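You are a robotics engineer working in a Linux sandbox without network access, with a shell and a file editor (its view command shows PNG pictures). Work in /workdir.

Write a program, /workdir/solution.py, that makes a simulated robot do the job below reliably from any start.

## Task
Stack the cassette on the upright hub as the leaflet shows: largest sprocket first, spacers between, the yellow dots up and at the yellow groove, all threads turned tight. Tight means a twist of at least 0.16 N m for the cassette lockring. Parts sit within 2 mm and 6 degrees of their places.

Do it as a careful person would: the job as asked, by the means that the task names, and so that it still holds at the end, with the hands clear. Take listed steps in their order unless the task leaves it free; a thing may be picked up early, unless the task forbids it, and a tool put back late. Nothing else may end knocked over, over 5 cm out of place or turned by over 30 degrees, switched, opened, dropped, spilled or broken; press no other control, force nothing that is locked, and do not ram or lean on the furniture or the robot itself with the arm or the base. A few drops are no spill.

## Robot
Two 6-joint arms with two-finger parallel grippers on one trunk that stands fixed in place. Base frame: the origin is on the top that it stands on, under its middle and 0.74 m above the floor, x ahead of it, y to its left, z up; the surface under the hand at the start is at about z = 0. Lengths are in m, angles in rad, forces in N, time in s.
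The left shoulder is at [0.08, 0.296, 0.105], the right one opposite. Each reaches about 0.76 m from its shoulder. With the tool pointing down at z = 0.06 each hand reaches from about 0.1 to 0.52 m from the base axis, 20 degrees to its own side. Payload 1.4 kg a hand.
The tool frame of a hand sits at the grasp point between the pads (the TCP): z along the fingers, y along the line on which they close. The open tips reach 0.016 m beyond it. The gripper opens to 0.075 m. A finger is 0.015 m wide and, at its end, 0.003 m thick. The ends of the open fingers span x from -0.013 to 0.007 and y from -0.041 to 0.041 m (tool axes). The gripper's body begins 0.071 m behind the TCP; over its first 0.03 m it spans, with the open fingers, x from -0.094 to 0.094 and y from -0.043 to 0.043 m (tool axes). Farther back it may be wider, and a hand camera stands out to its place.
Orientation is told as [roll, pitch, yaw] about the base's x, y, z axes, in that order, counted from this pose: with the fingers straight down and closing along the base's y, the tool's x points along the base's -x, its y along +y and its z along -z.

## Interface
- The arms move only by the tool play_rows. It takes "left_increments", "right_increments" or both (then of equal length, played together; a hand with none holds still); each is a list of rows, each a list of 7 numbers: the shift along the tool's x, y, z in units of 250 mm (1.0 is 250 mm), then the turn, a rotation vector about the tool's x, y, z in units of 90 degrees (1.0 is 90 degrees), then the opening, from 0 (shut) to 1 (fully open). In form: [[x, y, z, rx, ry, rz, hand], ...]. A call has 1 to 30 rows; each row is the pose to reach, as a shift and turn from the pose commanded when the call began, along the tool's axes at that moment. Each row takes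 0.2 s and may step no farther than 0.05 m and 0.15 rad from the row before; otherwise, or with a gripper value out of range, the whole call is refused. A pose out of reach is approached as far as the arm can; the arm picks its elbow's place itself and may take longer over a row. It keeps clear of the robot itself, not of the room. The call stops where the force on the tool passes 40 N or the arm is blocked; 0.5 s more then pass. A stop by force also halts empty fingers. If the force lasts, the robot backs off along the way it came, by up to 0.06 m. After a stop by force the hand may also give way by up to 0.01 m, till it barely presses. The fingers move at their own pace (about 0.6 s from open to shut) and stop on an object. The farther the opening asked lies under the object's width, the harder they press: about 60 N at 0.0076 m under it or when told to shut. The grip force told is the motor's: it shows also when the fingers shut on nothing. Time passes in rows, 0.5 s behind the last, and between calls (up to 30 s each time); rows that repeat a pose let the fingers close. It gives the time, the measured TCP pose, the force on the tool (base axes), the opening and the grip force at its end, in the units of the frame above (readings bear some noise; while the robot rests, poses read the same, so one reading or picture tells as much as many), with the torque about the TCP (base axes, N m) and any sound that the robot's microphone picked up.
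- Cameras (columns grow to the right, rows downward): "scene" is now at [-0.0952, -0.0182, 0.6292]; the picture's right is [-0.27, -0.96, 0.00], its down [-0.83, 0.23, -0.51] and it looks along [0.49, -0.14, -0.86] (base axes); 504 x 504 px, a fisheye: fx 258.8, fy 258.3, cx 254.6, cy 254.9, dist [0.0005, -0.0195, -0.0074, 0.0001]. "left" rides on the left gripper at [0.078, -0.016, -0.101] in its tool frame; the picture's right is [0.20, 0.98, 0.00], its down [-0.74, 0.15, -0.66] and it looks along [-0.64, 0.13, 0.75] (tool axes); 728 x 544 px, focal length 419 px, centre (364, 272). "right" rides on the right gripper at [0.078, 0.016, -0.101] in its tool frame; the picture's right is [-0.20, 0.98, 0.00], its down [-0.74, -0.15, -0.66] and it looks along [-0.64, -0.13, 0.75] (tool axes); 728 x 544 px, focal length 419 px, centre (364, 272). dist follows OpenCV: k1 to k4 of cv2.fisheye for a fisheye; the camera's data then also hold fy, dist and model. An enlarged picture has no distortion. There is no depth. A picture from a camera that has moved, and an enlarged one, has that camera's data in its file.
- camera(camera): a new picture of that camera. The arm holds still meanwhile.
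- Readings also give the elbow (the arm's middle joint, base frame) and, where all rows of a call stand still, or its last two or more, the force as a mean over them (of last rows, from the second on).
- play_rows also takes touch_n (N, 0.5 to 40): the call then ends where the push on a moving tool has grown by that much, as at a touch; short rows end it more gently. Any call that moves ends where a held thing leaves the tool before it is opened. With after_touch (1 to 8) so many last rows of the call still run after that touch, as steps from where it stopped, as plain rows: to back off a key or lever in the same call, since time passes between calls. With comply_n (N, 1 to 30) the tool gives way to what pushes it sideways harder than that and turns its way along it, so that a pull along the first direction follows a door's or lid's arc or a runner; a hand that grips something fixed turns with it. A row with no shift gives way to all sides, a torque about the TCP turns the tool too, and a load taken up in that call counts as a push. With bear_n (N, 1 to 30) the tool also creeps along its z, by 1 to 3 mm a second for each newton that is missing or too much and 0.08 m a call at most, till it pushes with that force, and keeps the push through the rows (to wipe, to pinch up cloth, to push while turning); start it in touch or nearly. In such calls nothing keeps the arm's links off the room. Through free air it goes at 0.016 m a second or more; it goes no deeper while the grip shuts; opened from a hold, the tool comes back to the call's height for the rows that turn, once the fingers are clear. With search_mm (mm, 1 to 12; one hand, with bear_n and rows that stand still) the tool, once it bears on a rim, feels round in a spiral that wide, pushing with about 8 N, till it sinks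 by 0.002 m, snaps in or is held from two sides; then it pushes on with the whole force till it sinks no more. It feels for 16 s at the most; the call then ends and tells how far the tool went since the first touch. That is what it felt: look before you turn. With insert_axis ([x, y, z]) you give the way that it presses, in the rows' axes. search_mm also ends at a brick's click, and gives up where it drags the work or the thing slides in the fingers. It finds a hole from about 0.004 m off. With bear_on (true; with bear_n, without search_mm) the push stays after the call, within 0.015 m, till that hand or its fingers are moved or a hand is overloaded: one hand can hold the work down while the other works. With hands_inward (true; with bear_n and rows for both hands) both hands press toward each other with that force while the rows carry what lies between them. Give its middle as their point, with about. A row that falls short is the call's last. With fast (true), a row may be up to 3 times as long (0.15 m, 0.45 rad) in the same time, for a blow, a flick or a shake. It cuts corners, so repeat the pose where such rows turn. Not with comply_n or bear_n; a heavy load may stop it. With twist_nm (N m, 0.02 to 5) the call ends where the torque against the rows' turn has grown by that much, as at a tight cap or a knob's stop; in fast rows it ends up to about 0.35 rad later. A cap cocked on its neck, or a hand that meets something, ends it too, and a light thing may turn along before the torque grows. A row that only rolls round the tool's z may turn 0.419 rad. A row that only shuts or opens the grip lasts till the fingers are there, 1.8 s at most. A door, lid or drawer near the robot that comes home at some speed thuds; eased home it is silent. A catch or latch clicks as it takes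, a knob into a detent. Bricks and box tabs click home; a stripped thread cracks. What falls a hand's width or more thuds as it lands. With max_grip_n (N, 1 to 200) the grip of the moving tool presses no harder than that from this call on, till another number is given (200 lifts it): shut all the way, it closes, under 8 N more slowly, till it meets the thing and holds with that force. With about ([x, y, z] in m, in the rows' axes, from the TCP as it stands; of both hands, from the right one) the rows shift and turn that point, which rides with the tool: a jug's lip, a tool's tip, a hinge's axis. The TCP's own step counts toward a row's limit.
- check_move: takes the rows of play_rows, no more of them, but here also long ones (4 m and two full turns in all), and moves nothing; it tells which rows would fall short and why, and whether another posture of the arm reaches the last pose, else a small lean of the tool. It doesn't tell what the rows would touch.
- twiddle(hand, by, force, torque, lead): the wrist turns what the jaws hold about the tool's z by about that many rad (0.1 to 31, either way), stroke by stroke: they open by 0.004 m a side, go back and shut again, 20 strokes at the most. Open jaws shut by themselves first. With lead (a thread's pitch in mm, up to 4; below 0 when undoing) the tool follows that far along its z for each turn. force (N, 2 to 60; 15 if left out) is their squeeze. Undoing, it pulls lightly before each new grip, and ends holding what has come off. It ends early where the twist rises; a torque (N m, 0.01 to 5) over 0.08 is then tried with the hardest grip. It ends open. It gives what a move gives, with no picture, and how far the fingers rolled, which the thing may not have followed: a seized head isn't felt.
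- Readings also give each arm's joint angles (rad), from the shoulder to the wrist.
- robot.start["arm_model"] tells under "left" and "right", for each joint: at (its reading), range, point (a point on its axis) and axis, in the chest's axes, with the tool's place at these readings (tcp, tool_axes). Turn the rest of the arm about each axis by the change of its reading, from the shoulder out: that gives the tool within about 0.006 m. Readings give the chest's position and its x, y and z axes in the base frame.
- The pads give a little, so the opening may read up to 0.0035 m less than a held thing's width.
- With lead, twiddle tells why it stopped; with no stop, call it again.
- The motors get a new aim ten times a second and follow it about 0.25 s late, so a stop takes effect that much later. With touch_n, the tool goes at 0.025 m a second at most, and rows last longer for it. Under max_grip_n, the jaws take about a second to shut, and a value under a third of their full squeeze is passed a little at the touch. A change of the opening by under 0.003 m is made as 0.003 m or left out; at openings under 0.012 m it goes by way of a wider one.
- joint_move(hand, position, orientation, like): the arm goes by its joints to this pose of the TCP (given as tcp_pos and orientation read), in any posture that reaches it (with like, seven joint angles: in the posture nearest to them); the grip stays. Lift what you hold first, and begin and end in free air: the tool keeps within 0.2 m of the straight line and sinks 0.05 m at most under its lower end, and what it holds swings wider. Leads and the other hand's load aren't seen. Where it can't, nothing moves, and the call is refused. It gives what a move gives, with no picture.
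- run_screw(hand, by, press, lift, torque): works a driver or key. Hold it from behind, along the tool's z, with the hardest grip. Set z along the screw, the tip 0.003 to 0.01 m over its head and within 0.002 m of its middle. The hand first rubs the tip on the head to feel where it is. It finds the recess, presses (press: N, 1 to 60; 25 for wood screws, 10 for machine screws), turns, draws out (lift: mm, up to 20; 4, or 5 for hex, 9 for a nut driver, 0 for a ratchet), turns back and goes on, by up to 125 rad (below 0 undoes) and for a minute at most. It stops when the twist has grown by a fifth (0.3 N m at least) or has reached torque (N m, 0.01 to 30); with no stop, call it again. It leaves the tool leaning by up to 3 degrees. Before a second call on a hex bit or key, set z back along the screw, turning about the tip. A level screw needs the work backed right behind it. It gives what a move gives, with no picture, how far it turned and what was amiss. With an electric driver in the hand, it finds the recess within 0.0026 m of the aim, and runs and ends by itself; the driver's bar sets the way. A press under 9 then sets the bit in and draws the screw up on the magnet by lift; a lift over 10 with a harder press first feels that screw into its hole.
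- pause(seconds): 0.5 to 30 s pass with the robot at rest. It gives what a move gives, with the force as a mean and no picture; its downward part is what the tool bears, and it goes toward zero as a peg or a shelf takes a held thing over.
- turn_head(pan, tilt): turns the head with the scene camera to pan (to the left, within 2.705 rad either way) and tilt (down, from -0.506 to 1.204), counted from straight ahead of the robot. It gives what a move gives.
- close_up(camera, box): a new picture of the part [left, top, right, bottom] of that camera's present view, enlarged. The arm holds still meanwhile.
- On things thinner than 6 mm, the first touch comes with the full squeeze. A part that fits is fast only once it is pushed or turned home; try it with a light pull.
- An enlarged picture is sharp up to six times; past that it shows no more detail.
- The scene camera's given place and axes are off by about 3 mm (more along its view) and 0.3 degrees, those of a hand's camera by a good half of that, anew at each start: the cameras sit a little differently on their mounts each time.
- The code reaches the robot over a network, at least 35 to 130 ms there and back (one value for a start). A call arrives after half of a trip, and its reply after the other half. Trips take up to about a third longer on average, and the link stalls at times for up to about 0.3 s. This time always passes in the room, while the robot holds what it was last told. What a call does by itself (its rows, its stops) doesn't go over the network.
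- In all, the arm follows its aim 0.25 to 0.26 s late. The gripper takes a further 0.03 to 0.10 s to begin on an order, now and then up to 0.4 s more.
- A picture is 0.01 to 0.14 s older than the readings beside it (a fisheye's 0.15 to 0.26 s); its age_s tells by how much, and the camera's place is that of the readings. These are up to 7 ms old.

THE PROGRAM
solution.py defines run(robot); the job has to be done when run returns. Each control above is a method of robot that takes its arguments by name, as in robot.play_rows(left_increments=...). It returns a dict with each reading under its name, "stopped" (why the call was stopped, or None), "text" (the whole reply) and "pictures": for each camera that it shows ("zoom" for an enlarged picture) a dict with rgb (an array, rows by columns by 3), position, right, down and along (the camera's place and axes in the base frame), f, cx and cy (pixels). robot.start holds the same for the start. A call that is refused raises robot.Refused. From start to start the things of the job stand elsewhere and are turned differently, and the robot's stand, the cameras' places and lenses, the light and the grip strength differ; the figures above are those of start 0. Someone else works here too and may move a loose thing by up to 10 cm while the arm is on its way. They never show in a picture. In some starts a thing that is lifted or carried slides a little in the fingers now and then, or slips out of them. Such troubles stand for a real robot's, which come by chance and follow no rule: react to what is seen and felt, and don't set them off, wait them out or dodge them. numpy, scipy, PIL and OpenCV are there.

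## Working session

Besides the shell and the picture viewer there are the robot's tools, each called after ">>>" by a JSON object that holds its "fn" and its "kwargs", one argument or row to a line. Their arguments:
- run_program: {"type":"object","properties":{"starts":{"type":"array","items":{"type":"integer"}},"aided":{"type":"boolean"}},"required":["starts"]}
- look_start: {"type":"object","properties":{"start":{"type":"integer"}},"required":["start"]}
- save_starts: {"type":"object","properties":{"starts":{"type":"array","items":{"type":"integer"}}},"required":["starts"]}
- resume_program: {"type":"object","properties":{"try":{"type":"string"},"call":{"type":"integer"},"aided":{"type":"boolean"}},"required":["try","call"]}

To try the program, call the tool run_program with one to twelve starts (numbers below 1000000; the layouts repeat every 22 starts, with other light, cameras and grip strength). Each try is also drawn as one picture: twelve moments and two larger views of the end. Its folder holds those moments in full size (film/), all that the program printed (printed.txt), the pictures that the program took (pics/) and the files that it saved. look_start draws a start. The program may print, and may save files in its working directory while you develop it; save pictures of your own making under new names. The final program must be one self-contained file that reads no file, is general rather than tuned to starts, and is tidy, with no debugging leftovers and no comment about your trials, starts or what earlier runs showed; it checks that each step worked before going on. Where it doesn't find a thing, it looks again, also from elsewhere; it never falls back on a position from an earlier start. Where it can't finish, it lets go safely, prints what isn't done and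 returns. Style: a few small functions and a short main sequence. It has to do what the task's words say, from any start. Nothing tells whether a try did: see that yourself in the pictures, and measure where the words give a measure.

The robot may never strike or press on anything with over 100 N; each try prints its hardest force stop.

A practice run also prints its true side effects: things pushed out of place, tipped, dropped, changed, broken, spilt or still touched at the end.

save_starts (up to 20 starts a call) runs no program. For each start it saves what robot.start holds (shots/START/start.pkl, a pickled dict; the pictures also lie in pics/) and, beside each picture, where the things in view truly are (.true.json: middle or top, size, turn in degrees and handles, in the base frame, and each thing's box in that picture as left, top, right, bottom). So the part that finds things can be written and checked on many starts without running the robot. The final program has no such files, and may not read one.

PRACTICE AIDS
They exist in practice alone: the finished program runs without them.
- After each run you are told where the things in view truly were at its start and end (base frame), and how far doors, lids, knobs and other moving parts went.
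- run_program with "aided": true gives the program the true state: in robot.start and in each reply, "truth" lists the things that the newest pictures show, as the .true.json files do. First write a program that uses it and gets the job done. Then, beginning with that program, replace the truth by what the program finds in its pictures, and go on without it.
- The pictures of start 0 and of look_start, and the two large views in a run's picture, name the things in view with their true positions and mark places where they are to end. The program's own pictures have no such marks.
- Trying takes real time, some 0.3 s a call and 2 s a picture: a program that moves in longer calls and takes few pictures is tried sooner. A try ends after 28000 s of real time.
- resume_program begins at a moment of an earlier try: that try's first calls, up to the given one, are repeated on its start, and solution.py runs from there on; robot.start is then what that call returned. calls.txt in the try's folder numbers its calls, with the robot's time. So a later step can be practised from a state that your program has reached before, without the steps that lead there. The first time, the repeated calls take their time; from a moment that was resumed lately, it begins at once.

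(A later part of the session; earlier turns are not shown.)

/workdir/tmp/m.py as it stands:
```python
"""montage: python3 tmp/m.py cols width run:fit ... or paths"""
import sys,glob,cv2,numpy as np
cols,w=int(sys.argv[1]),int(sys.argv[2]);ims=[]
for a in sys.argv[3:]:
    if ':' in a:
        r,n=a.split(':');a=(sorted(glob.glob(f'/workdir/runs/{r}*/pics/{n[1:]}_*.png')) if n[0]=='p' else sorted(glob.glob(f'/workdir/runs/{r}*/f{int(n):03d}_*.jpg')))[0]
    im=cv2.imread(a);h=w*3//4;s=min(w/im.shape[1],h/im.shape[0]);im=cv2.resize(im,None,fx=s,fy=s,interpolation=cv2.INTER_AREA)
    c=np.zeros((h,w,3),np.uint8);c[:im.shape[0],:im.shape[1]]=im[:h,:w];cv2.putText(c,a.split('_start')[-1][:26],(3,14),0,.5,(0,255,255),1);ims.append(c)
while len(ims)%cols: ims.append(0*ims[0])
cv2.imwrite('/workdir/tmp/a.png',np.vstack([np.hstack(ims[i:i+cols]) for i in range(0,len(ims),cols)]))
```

```bash
cd /workdir; for r in runs/041_*; do echo == $r; grep "slip_on ->\|rim \|plan spacer\|plan the" $r/log.txt | python3 -c "
import sys,re
o=[];cur=None
for l in sys.stdin:
    l=l.split('] ',1)[1]
    if l.startswith('plan'):
        w=l.split(); cur=('s'+w[2]) if w[1]=='spacer' else w[2]; hand=[x for x in w if x in('left','right')][0][0]; o.append('| '+cur+hand+w[w.index('lean')+1])
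    elif l.startswith('rim'): o.append('rim'+l.split()[1])
    else:
        w=l.split(); 
        if float(w[4])<-12 and cur is None: continue
        o.append(f'{float(w[2])-float(w[4])+1:.1f}')
print(' '.join(o))"; done; grep -A30 "STACKED spacer 7" runs/041_start123/log.txt | cut -c1-200 | head -20
```

```text
== runs/041_start110
| s1r25 3.1 1.2 | s2r25 3.3 0.9 | s3r25 2.6 -2.6 | s4r25 3.0 -2.6 | s5r35 2.5 -2.6 | s6r35 3.7 -1.8 | s7r25 2.2 | 14r25 0.9 | s8r25 2.8 2.4 | 12l25 -0.2 | s9r25 1.4 | 11r25 rim1.0 0.6 | lockringr30
== runs/041_start111
| s1r25 2.2 -0.4 | s2r25 2.3 5.8 | s3r25 2.5 0.2 | s4r25 2.9 0.1 | s5r40 2.4 -1.7 | s6r25 3.0 -1.8 | s7r25 1.6 | 14r10 0.8 | s8r25 1.5 | 12r25 1.0 | s9r25 1.4 | 11r25 rim-0.2 -0.7 | lockringr25
== runs/041_start115
| s1r25 2.5 -3.1 | s2r25 3.8 1.7 | s3r25 2.8 -0.5 | s4r25 2.2 -1.8 | s5r40 2.0 -0.9 | s6r35 1.8 -1.0 | s7r35 2.7 | 14l25 0.3 | s8r35 0.9 | 12r25 0.6 | s9r25 2.4 2.1 1.8 | 11r25 rim0.3 0.9 rim0.4 -0.9 | lockringr25
== runs/041_start119
| s1l25 2.9 4.7 | s2l25 2.3 0.2 | s3r30 3.4 -0.6 | s4r30 3.6 17.5 17.7 17.4 0.6 | s5r40 4.1 -2.5 | s6r35 16.8 3.0 -2.4 | s7r35 3.5 | 14l25 -0.3 | s8r30 1.7 | 12l25 -1.0 | s9r30 5.1 1.4 | 11l30 rim1.7 2.5 rim1.0 0.3 | lockringr35
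== runs/041_start123
| s1r25 3.2 -3.0 | s2r25 3.0 0.9 | s3r25 3.0 -1.8 | s4r25 3.0 -2.3 | s5r25 2.0 0.8 | s6r25 2.1 0.0 | s7r25 2.6 | 14r10 | 14r8 0.7 | s8r25 3.4 3.2 8.3 3.2 3.2 3.0
== runs/041_start125

== runs/041_start126
| s1r25 2.0 27.3 29.6 3.9 | s2r25 2.3 23.5 2.3 | s3r25 2.1 -0.4 | s4r25 2.5 17.1 1.7 | s5r25 2.4 -0.8 | s6r25 0.9 0.6 | s7r25 1.7 | 14r25 0.5 | s8r25 0.3 | 12r25 -1.6 | s9r30 0.9 | 11r25 rim0.3 -0.7 | lockringr25
== runs/041_start128
| s1r25 2.0 0.2 | s2r25 4.5 -1.3 | s3r25 2.9 0.9 | s4r25 3.3 0.3 | s5r25 2.6 0.6 | s6r30 2.5 -1.1 | s7r35 1.0 | 14r8 | 14r8 | 14r8 | 14r8
[491 1056s 1297r] STACKED spacer 7 [-0.  -0.1  0.2] [-0.1  0.9 -0. ]
[491 1056s 1297r] CHECKPOINT 14 call 491
[491 1056s 1297r] plan the 14 tooth sprocket right lean 10 head -129 turn 0 0.0
[493 1062s 1302r] f079 spot_flat share 0.62 off [ 1.1 -4.2  0.9] [-0.3 -0.4 -0.1] at [ 181.8 -276.8   24.2]
[494 1064s 1303r]   !! ["right hand out of reach, approached as far as the arm can: row 6 (row 6: the arm would meet the robot's body; short by 0.004 m and 0.0 rad)"]
[495 1065s 1303r]   ?? trouble ('the right arm was held up',) ['follow', 'fetch_pegged', 'stack']
[504 1083s 1315r] plan the 14 tooth sprocket right lean 8 head -129 turn 0 0.0
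[507 1095s 1321r] f080 spot_flat share 0.63 off [-1.5  0.5 -1. ] [-0.2 -0.7 -0.2] at [ 181.7 -277.    24. ]
[514 1106s 1331r] f081 line_up share 0.56 off [0.4 0.4 0.5] [ 0.1 -0.6 -0. ] at [309.4 -83.4 187.4]
[514 1106s 1332r] f082 find_hub_again share 0.38 off [ 1.6  0.  -0.1] [ 0.4  0.6 -0.1] at [309.9 -81.4 161.9]
[519 1114s 1337r]   wiggle 1 part [-2.2  0.3  0.2] [-0.3  0.5 -0.1] aim [-2.   0.8 -1.3] [-0.2  0.4 -0.1] F [1.1, 1.9, 1.9] w 59.3
[520 1117s 1339r]   wiggle 1 part [-2.   0.6  0. ] [-0.5  0.7 -0.3] aim [-1.9  0.7 -4. ] [-0.2  0.4 -0.1] F [0.4, 1.2, 1.0] w 59.3
[521 1121s 1343r]   wiggle 2 part [-0.9  0.2 -4.4] [-0.2  0.2  0.2] aim [-1.9  0.7 -4.2] [-0.2  0.4 -0.1] F [2.7, 1.6, 2.6] w 59.3
[522 1124s 1348r]   wiggle 1 part [-1.2  0.7 -8.5] [-0.3  0.2 -0.3] aim [-1.9  0.7 -8.7] [-0.2  0.4 -0.1] F [1.5, 0.2, 1.4] w 59.3
[522 1124s 1348r] slip_on -> -8.5 depth -8.2
[525 1127s 1358r] let_go right P [310.5 -82.5 187.3] lag [-0.7 -0.6  0.2] [ 0.1 -0.1 -0. ] F [-2.2, -1.5, -2.0] w 69.4 0.1
[528 1136s 1363r] f083 find_stacked share 0.64 off [-1.1  0.1 -1.5] [ 0.5  0.2 -0.4] at [312.6 -81.5 151.4]
[528 1136s 1364r] STACKED the 14 tooth sprocket [-0.  -0.1 -0.2] [ 0.5  0.2 -0.4]
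[528 1136s 1364r] CHECKPOINT 15 call 528
[528 1136s 1364r] plan spacer 8 right lean 25 head -30 turn -110 0.5
```

```bash
cd /workdir; grep -h "spot_racked" runs/041_start{123,126,128}/log.txt | grep share | awk '$7<0.5' | cut -c1-150; python3 tmp/m.py 3 620 041_start123:21 041_start123:23 041_start126:61 041_start126:78 041_start126:91 041_start128:33 041_start128:53 041_start128:55 041_start128:75
```

```text
[103 238s 332r] f021 spot_racked share 0.2 off [13.2  2.9 11.6] [ 1.6 -0.2 13.3] at [420.9 133.8  91.9]
[125 288s 389r] f023 spot_racked share 0.2 off [ 9.4 -7.6 -9.3] [ 3.1 -2.8  2.2] at [435.1 112.1  73.6]
[344 717s 1006r] f061 spot_racked share 0.11 off [-15.8  -8.2   4.8] [-1.1 -1.2 -1.9] at [ 228.  -221.4   58.2]
[493 1068s 1331r] f078 spot_racked share 0.47 off [  3.5  -0.7 -11. ] [ 0.9  1.8 -9.1] at [ 202.3 -208.7   50. ]
[591 1260s 1503r] f091 spot_racked share 0.26 off [  5.3 -11.2  -7.5] [ -1.2   0.2 -17.6] at [ 162.1 -217.2   59. ]
[201 435s 537r] f033 spot_racked share 0.18 off [ -6.  -17.5  -0.1] [0.6 1.  5.9] at [371.  -49.1  73.2]
[334 711s 849r] f053 spot_racked share 0.18 off [-4.7 12.4 -9.7] [ 2.1 -4.4 -3.3] at [305.4 -21.8  50.1]
[356 757s 889r] f055 spot_racked share 0.16 off [  3.1   0.4 -11.5] [-3.   1.1 -8. ] at [306.4 -32.9  56. ]
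[490 1024s 1163r] f075 spot_racked share 0.18 off [ 15.6 -16.4  -0.1] [-2.9 -1.1 -5.5] at [219.  -49.4  63.7]
```

View /workdir/tmp/a.png

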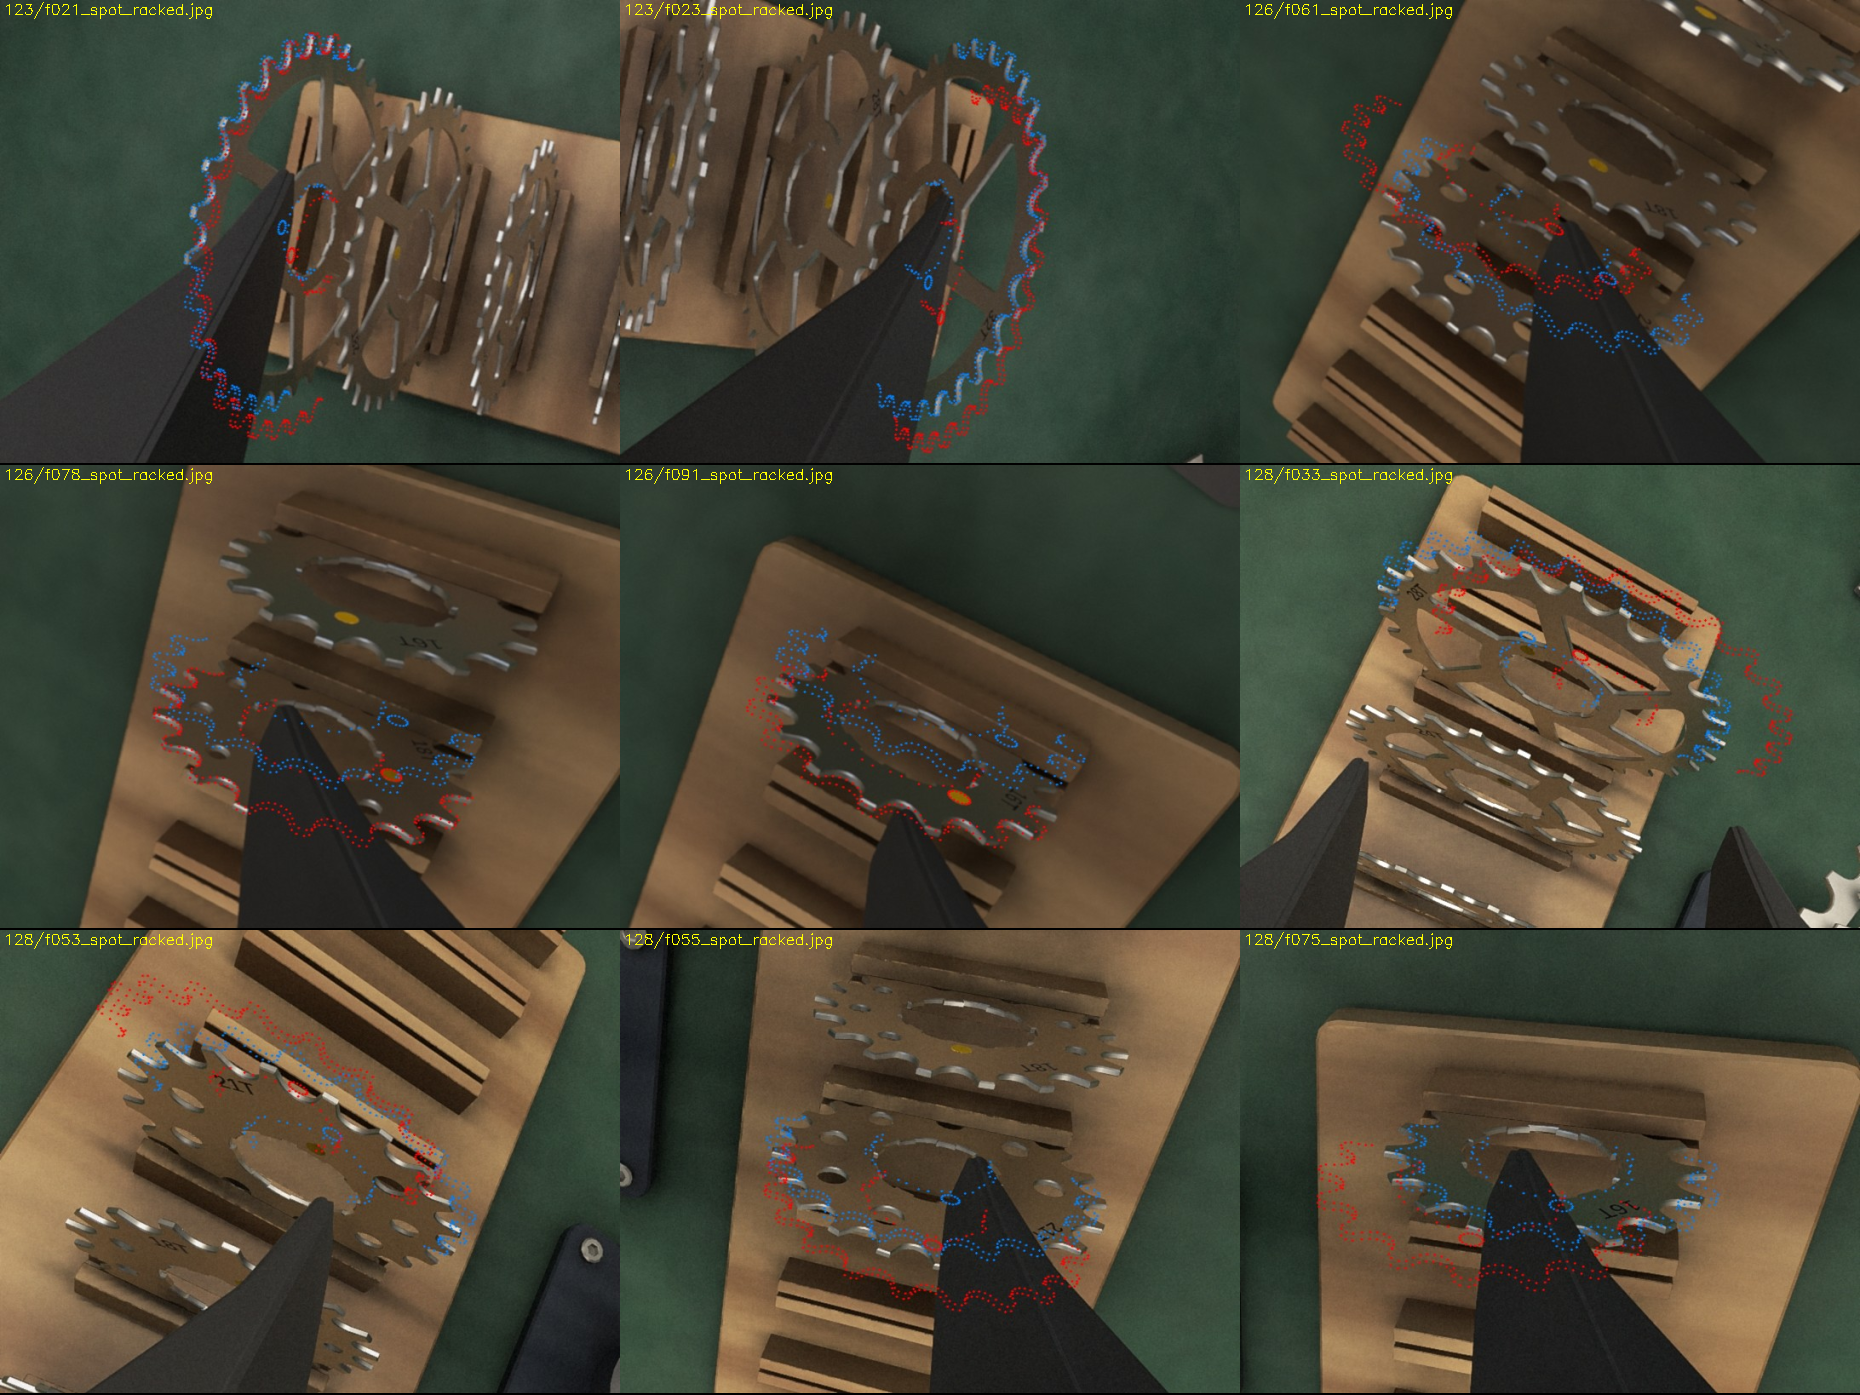

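```bash
cd /workdir; grep -h "spot_racked\|plan [0-9]\|roll_in\|pinch_racked\|??\|!!" runs/041_start126/log.txt | sed -n '22,200p' | cut -c1-170 | grep -v "pinch_racked right P\|pinch_racked left P\|roll_in_slot" ; python3 tmp/m.py 3 620 041_start110:12 041_start110:47 041_start111:65 041_start111:75 041_start115:41 041_start115:49 041_start126:39 041_start126:40 041_start128:57
```

```text
[344 717s 1006r] f061 spot_racked share 0.11 off [-15.8  -8.2   4.8] [-1.1 -1.2 -1.9] at [ 228.  -221.4   58.2]
[344 717s 1006r]   ?? trouble ('the 21 tooth sprocket is not seen in the rack',) ['spot_racked', 'fetch_racked', 'stack', 'stack']
[354 736s 1022r] plan 21 left from 25 tip 25 side -1 turn 31 rolled 69.0 0.2
[357 747s 1031r] f062 spot_racked share 0.57 off [ 3.4  4.2 -6.3] [  2.3   2.6 -10.7] at [ 239.7 -197.8   53.5]
[357 747s 1031r] plan 21 right from -25 tip -10 side 1 turn 42 rolled 58.3 0.2
[362 766s 1044r] f063 spot_racked share 0.51 off [-4.1 -4.9 10. ] [ 3.3 -0.5  1.1] at [ 231.  -205.5   55.6]
[369 780s 1059r] plan 21 left from 20 tip 35 side -1 turn 0 rolled 101.0 0.2
[374 798s 1072r] f064 spot_racked share 0.59 off [ 8.  -0.8 -9.7] [ 3.6  1.9 -4.9] at [ 238.7 -195.5   54.8]
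[374 798s 1072r] plan 21 left from 25 tip -5 side -1 turn 0 rolled 96.2 0.3
[376 800s 1074r] f065 spot_racked share 0.58 off [-2.1 -0.4  0.8] [ 3.4 -0.2  0.4] at [ 238.3 -197.7   55.4]
[376 800s 1082r]   ?? trouble ('the left arm finds no free way',) ['route', 'travel', 'pinch_racked', 'fetch_racked']
[386 828s 1100r] plan 21 left from 45 tip -15 side -1 turn 0 rolled 96.6 0.2
[389 839s 1106r] f066 spot_racked share 0.56 off [ 6.4  1.  -6.4] [ 3.4  1.2 -0.2] at [ 239.5 -196.2   54.5]
[397 855s 1124r]   ?? trouble ('the right arm finds no free way',) ['route', 'travel', 'watchers', 'put_on_pinched']
[411 879s 1151r]   !! play_rows stopped in row 2 (left hand): the force on the tool passed its limit at 40 N (the readings are from after the stop); the commanded pose is
[411 879s 1151r]   ?? trouble ('the left arm was held up',) ['follow', 'move', 'lower', 'slip_on', 'put_on_pinched']
[413 882s 1160r]   ?? trouble ('the right arm finds no free way',) ['route', 'travel', 'watchers', 'put_on_pinched']
[460 979s 1271r] plan 18 right from -25 tip 20 side 1 turn 60 rolled 0.0 0.3
[462 986s 1276r] f075 spot_racked share 0.61 off [ 1.7 -7.5 11.1] [ 2.3  0.9 -0.9] at [ 192.1 -212.1   50.2]
[471 1000s 1287r] plan 18 left from 20 tip 20 side -1 turn 36 rolled 59.1 0.2
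[476 1020s 1300r] f076 spot_racked share 0.54 off [  1.2   2.2 -11.5] [ -1.9   1.6 -17.4] at [ 202.9 -207.5   48.9]
[476 1020s 1300r] plan 18 right from -25 tip 5 side 1 turn 53 rolled 41.7 0.2
[480 1036s 1311r] f077 spot_racked share 0.63 off [-2.8 -4.3 11.7] [ 1.2 -1.8  0.5] at [ 192.3 -214.5   49.7]
[488 1050s 1321r] plan 18 left from 25 tip 10 side -1 turn 0 rolled 95.5 0.2
[493 1068s 1331r] f078 spot_racked share 0.47 off [  3.5  -0.7 -11. ] [ 0.9  1.8 -9.1] at [ 202.3 -208.7   50. ]
[493 1068s 1331r]   ?? trouble ('the 18 tooth sprocket is not seen in the rack',) ['spot_racked', 'fetch_racked', 'stack', 'stack']
[503 1088s 1343r] plan 18 left from 20 tip 20 side -1 turn 0 rolled 95.5 0.3
[506 1099s 1349r] f079 spot_racked share 0.63 off [ 2.4 -1.5 -4.2] [ 1.   1.4 -9.1] at [ 200.5 -208.    51.4]
[506 1099s 1349r] plan 18 left from 20 tip 20 side -1 turn 9 rolled 86.4 0.2
[508 1101s 1351r] f080 spot_racked share 0.58 off [ 1.5  1.3 -1. ] [ 0.9  0.2 -0.1] at [ 201.3 -206.3   50.2]
[523 1118s 1362r] plan 18 left from 20 tip 20 side -1 turn 0 rolled 94.9 0.3
[525 1121s 1364r] f081 spot_racked share 0.54 off [ 1.4  0.2 -2. ] [ 1.7 -0.3  2.6] at [ 203.  -204.5   50. ]
[549 1162s 1426r]   ?? trouble ('the right arm finds no free way',) ['route', 'travel', 'park', 'stack', 'stack', 'run']
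[576 1218s 1476r] plan 16 right from -35 tip 10 side 1 turn 70 rolled 0.0 0.3
[578 1226s 1481r] f090 spot_racked share 0.57 off [ 0.8 -6.5 11.7] [ 2.6  0.7 -1.6] at [ 154.9 -219.6   46.7]
[586 1241s 1492r] plan 16 left from 30 tip 0 side -1 turn 0 rolled 68.4 0.3
[591 1260s 1503r] f091 spot_racked share 0.26 off [  5.3 -11.2  -7.5] [ -1.2   0.2 -17.6] at [ 162.1 -217.2   59. ]
[591 1260s 1503r]   ?? trouble ('the 16 tooth sprocket is not seen in the rack',) ['spot_racked', 'fetch_racked', 'stack', 'stack']
[601 1280s 1517r] plan 16 left from 30 tip 0 side -1 turn 0 rolled 68.4 0.2
[604 1292s 1524r] f092 spot_racked share 0.54 off [ 2.7  0.1 -8.7] [ -0.3   2.1 -21.6] at [ 167.4 -214.7   47.1]
[604 1292s 1524r] plan 16 right from -25 tip -10 side 1 turn 48 rolled 46.9 0.2
[609 1313s 1536r] f093 spot_racked share 0.6 off [-5.6 -2.5 13.8] [ 2.3 -1.6 -0.4] at [ 154.8 -222.8   45.1]
[617 1327s 1547r] plan 16 left from 20 tip 20 side -1 turn 0 rolled 94.6 0.3
[622 1346s 1557r] f094 spot_racked share 0.61 off [  4.1  -1.4 -13.7] [ -0.4   2.3 -13.5] at [ 167.2 -215.8   46.1]
[622 1346s 1558r] plan 16 left from 40 tip 10 side -1 turn 0 rolled 81.1 0.2
[624 1348s 1560r] f095 spot_racked share 0.6 off [ 2.3 -2.   2.3] [0.1 0.3 0.1] at [ 164.7 -214.3   48.4]
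[635 1365s 1578r]   ?? trouble ('the right arm finds no free way',) ['route', 'travel', 'watchers', 'put_on_pinched']
[956 1902s 2622r]   !! play_rows stopped in row 3 (right hand): the torque grew by the amount asked; the commanded pose is now the measured one []
[966 1914s 2662r]   !! play_rows stopped in row 3 (right hand): the torque grew by the amount asked; the commanded pose is now the measured one []
```

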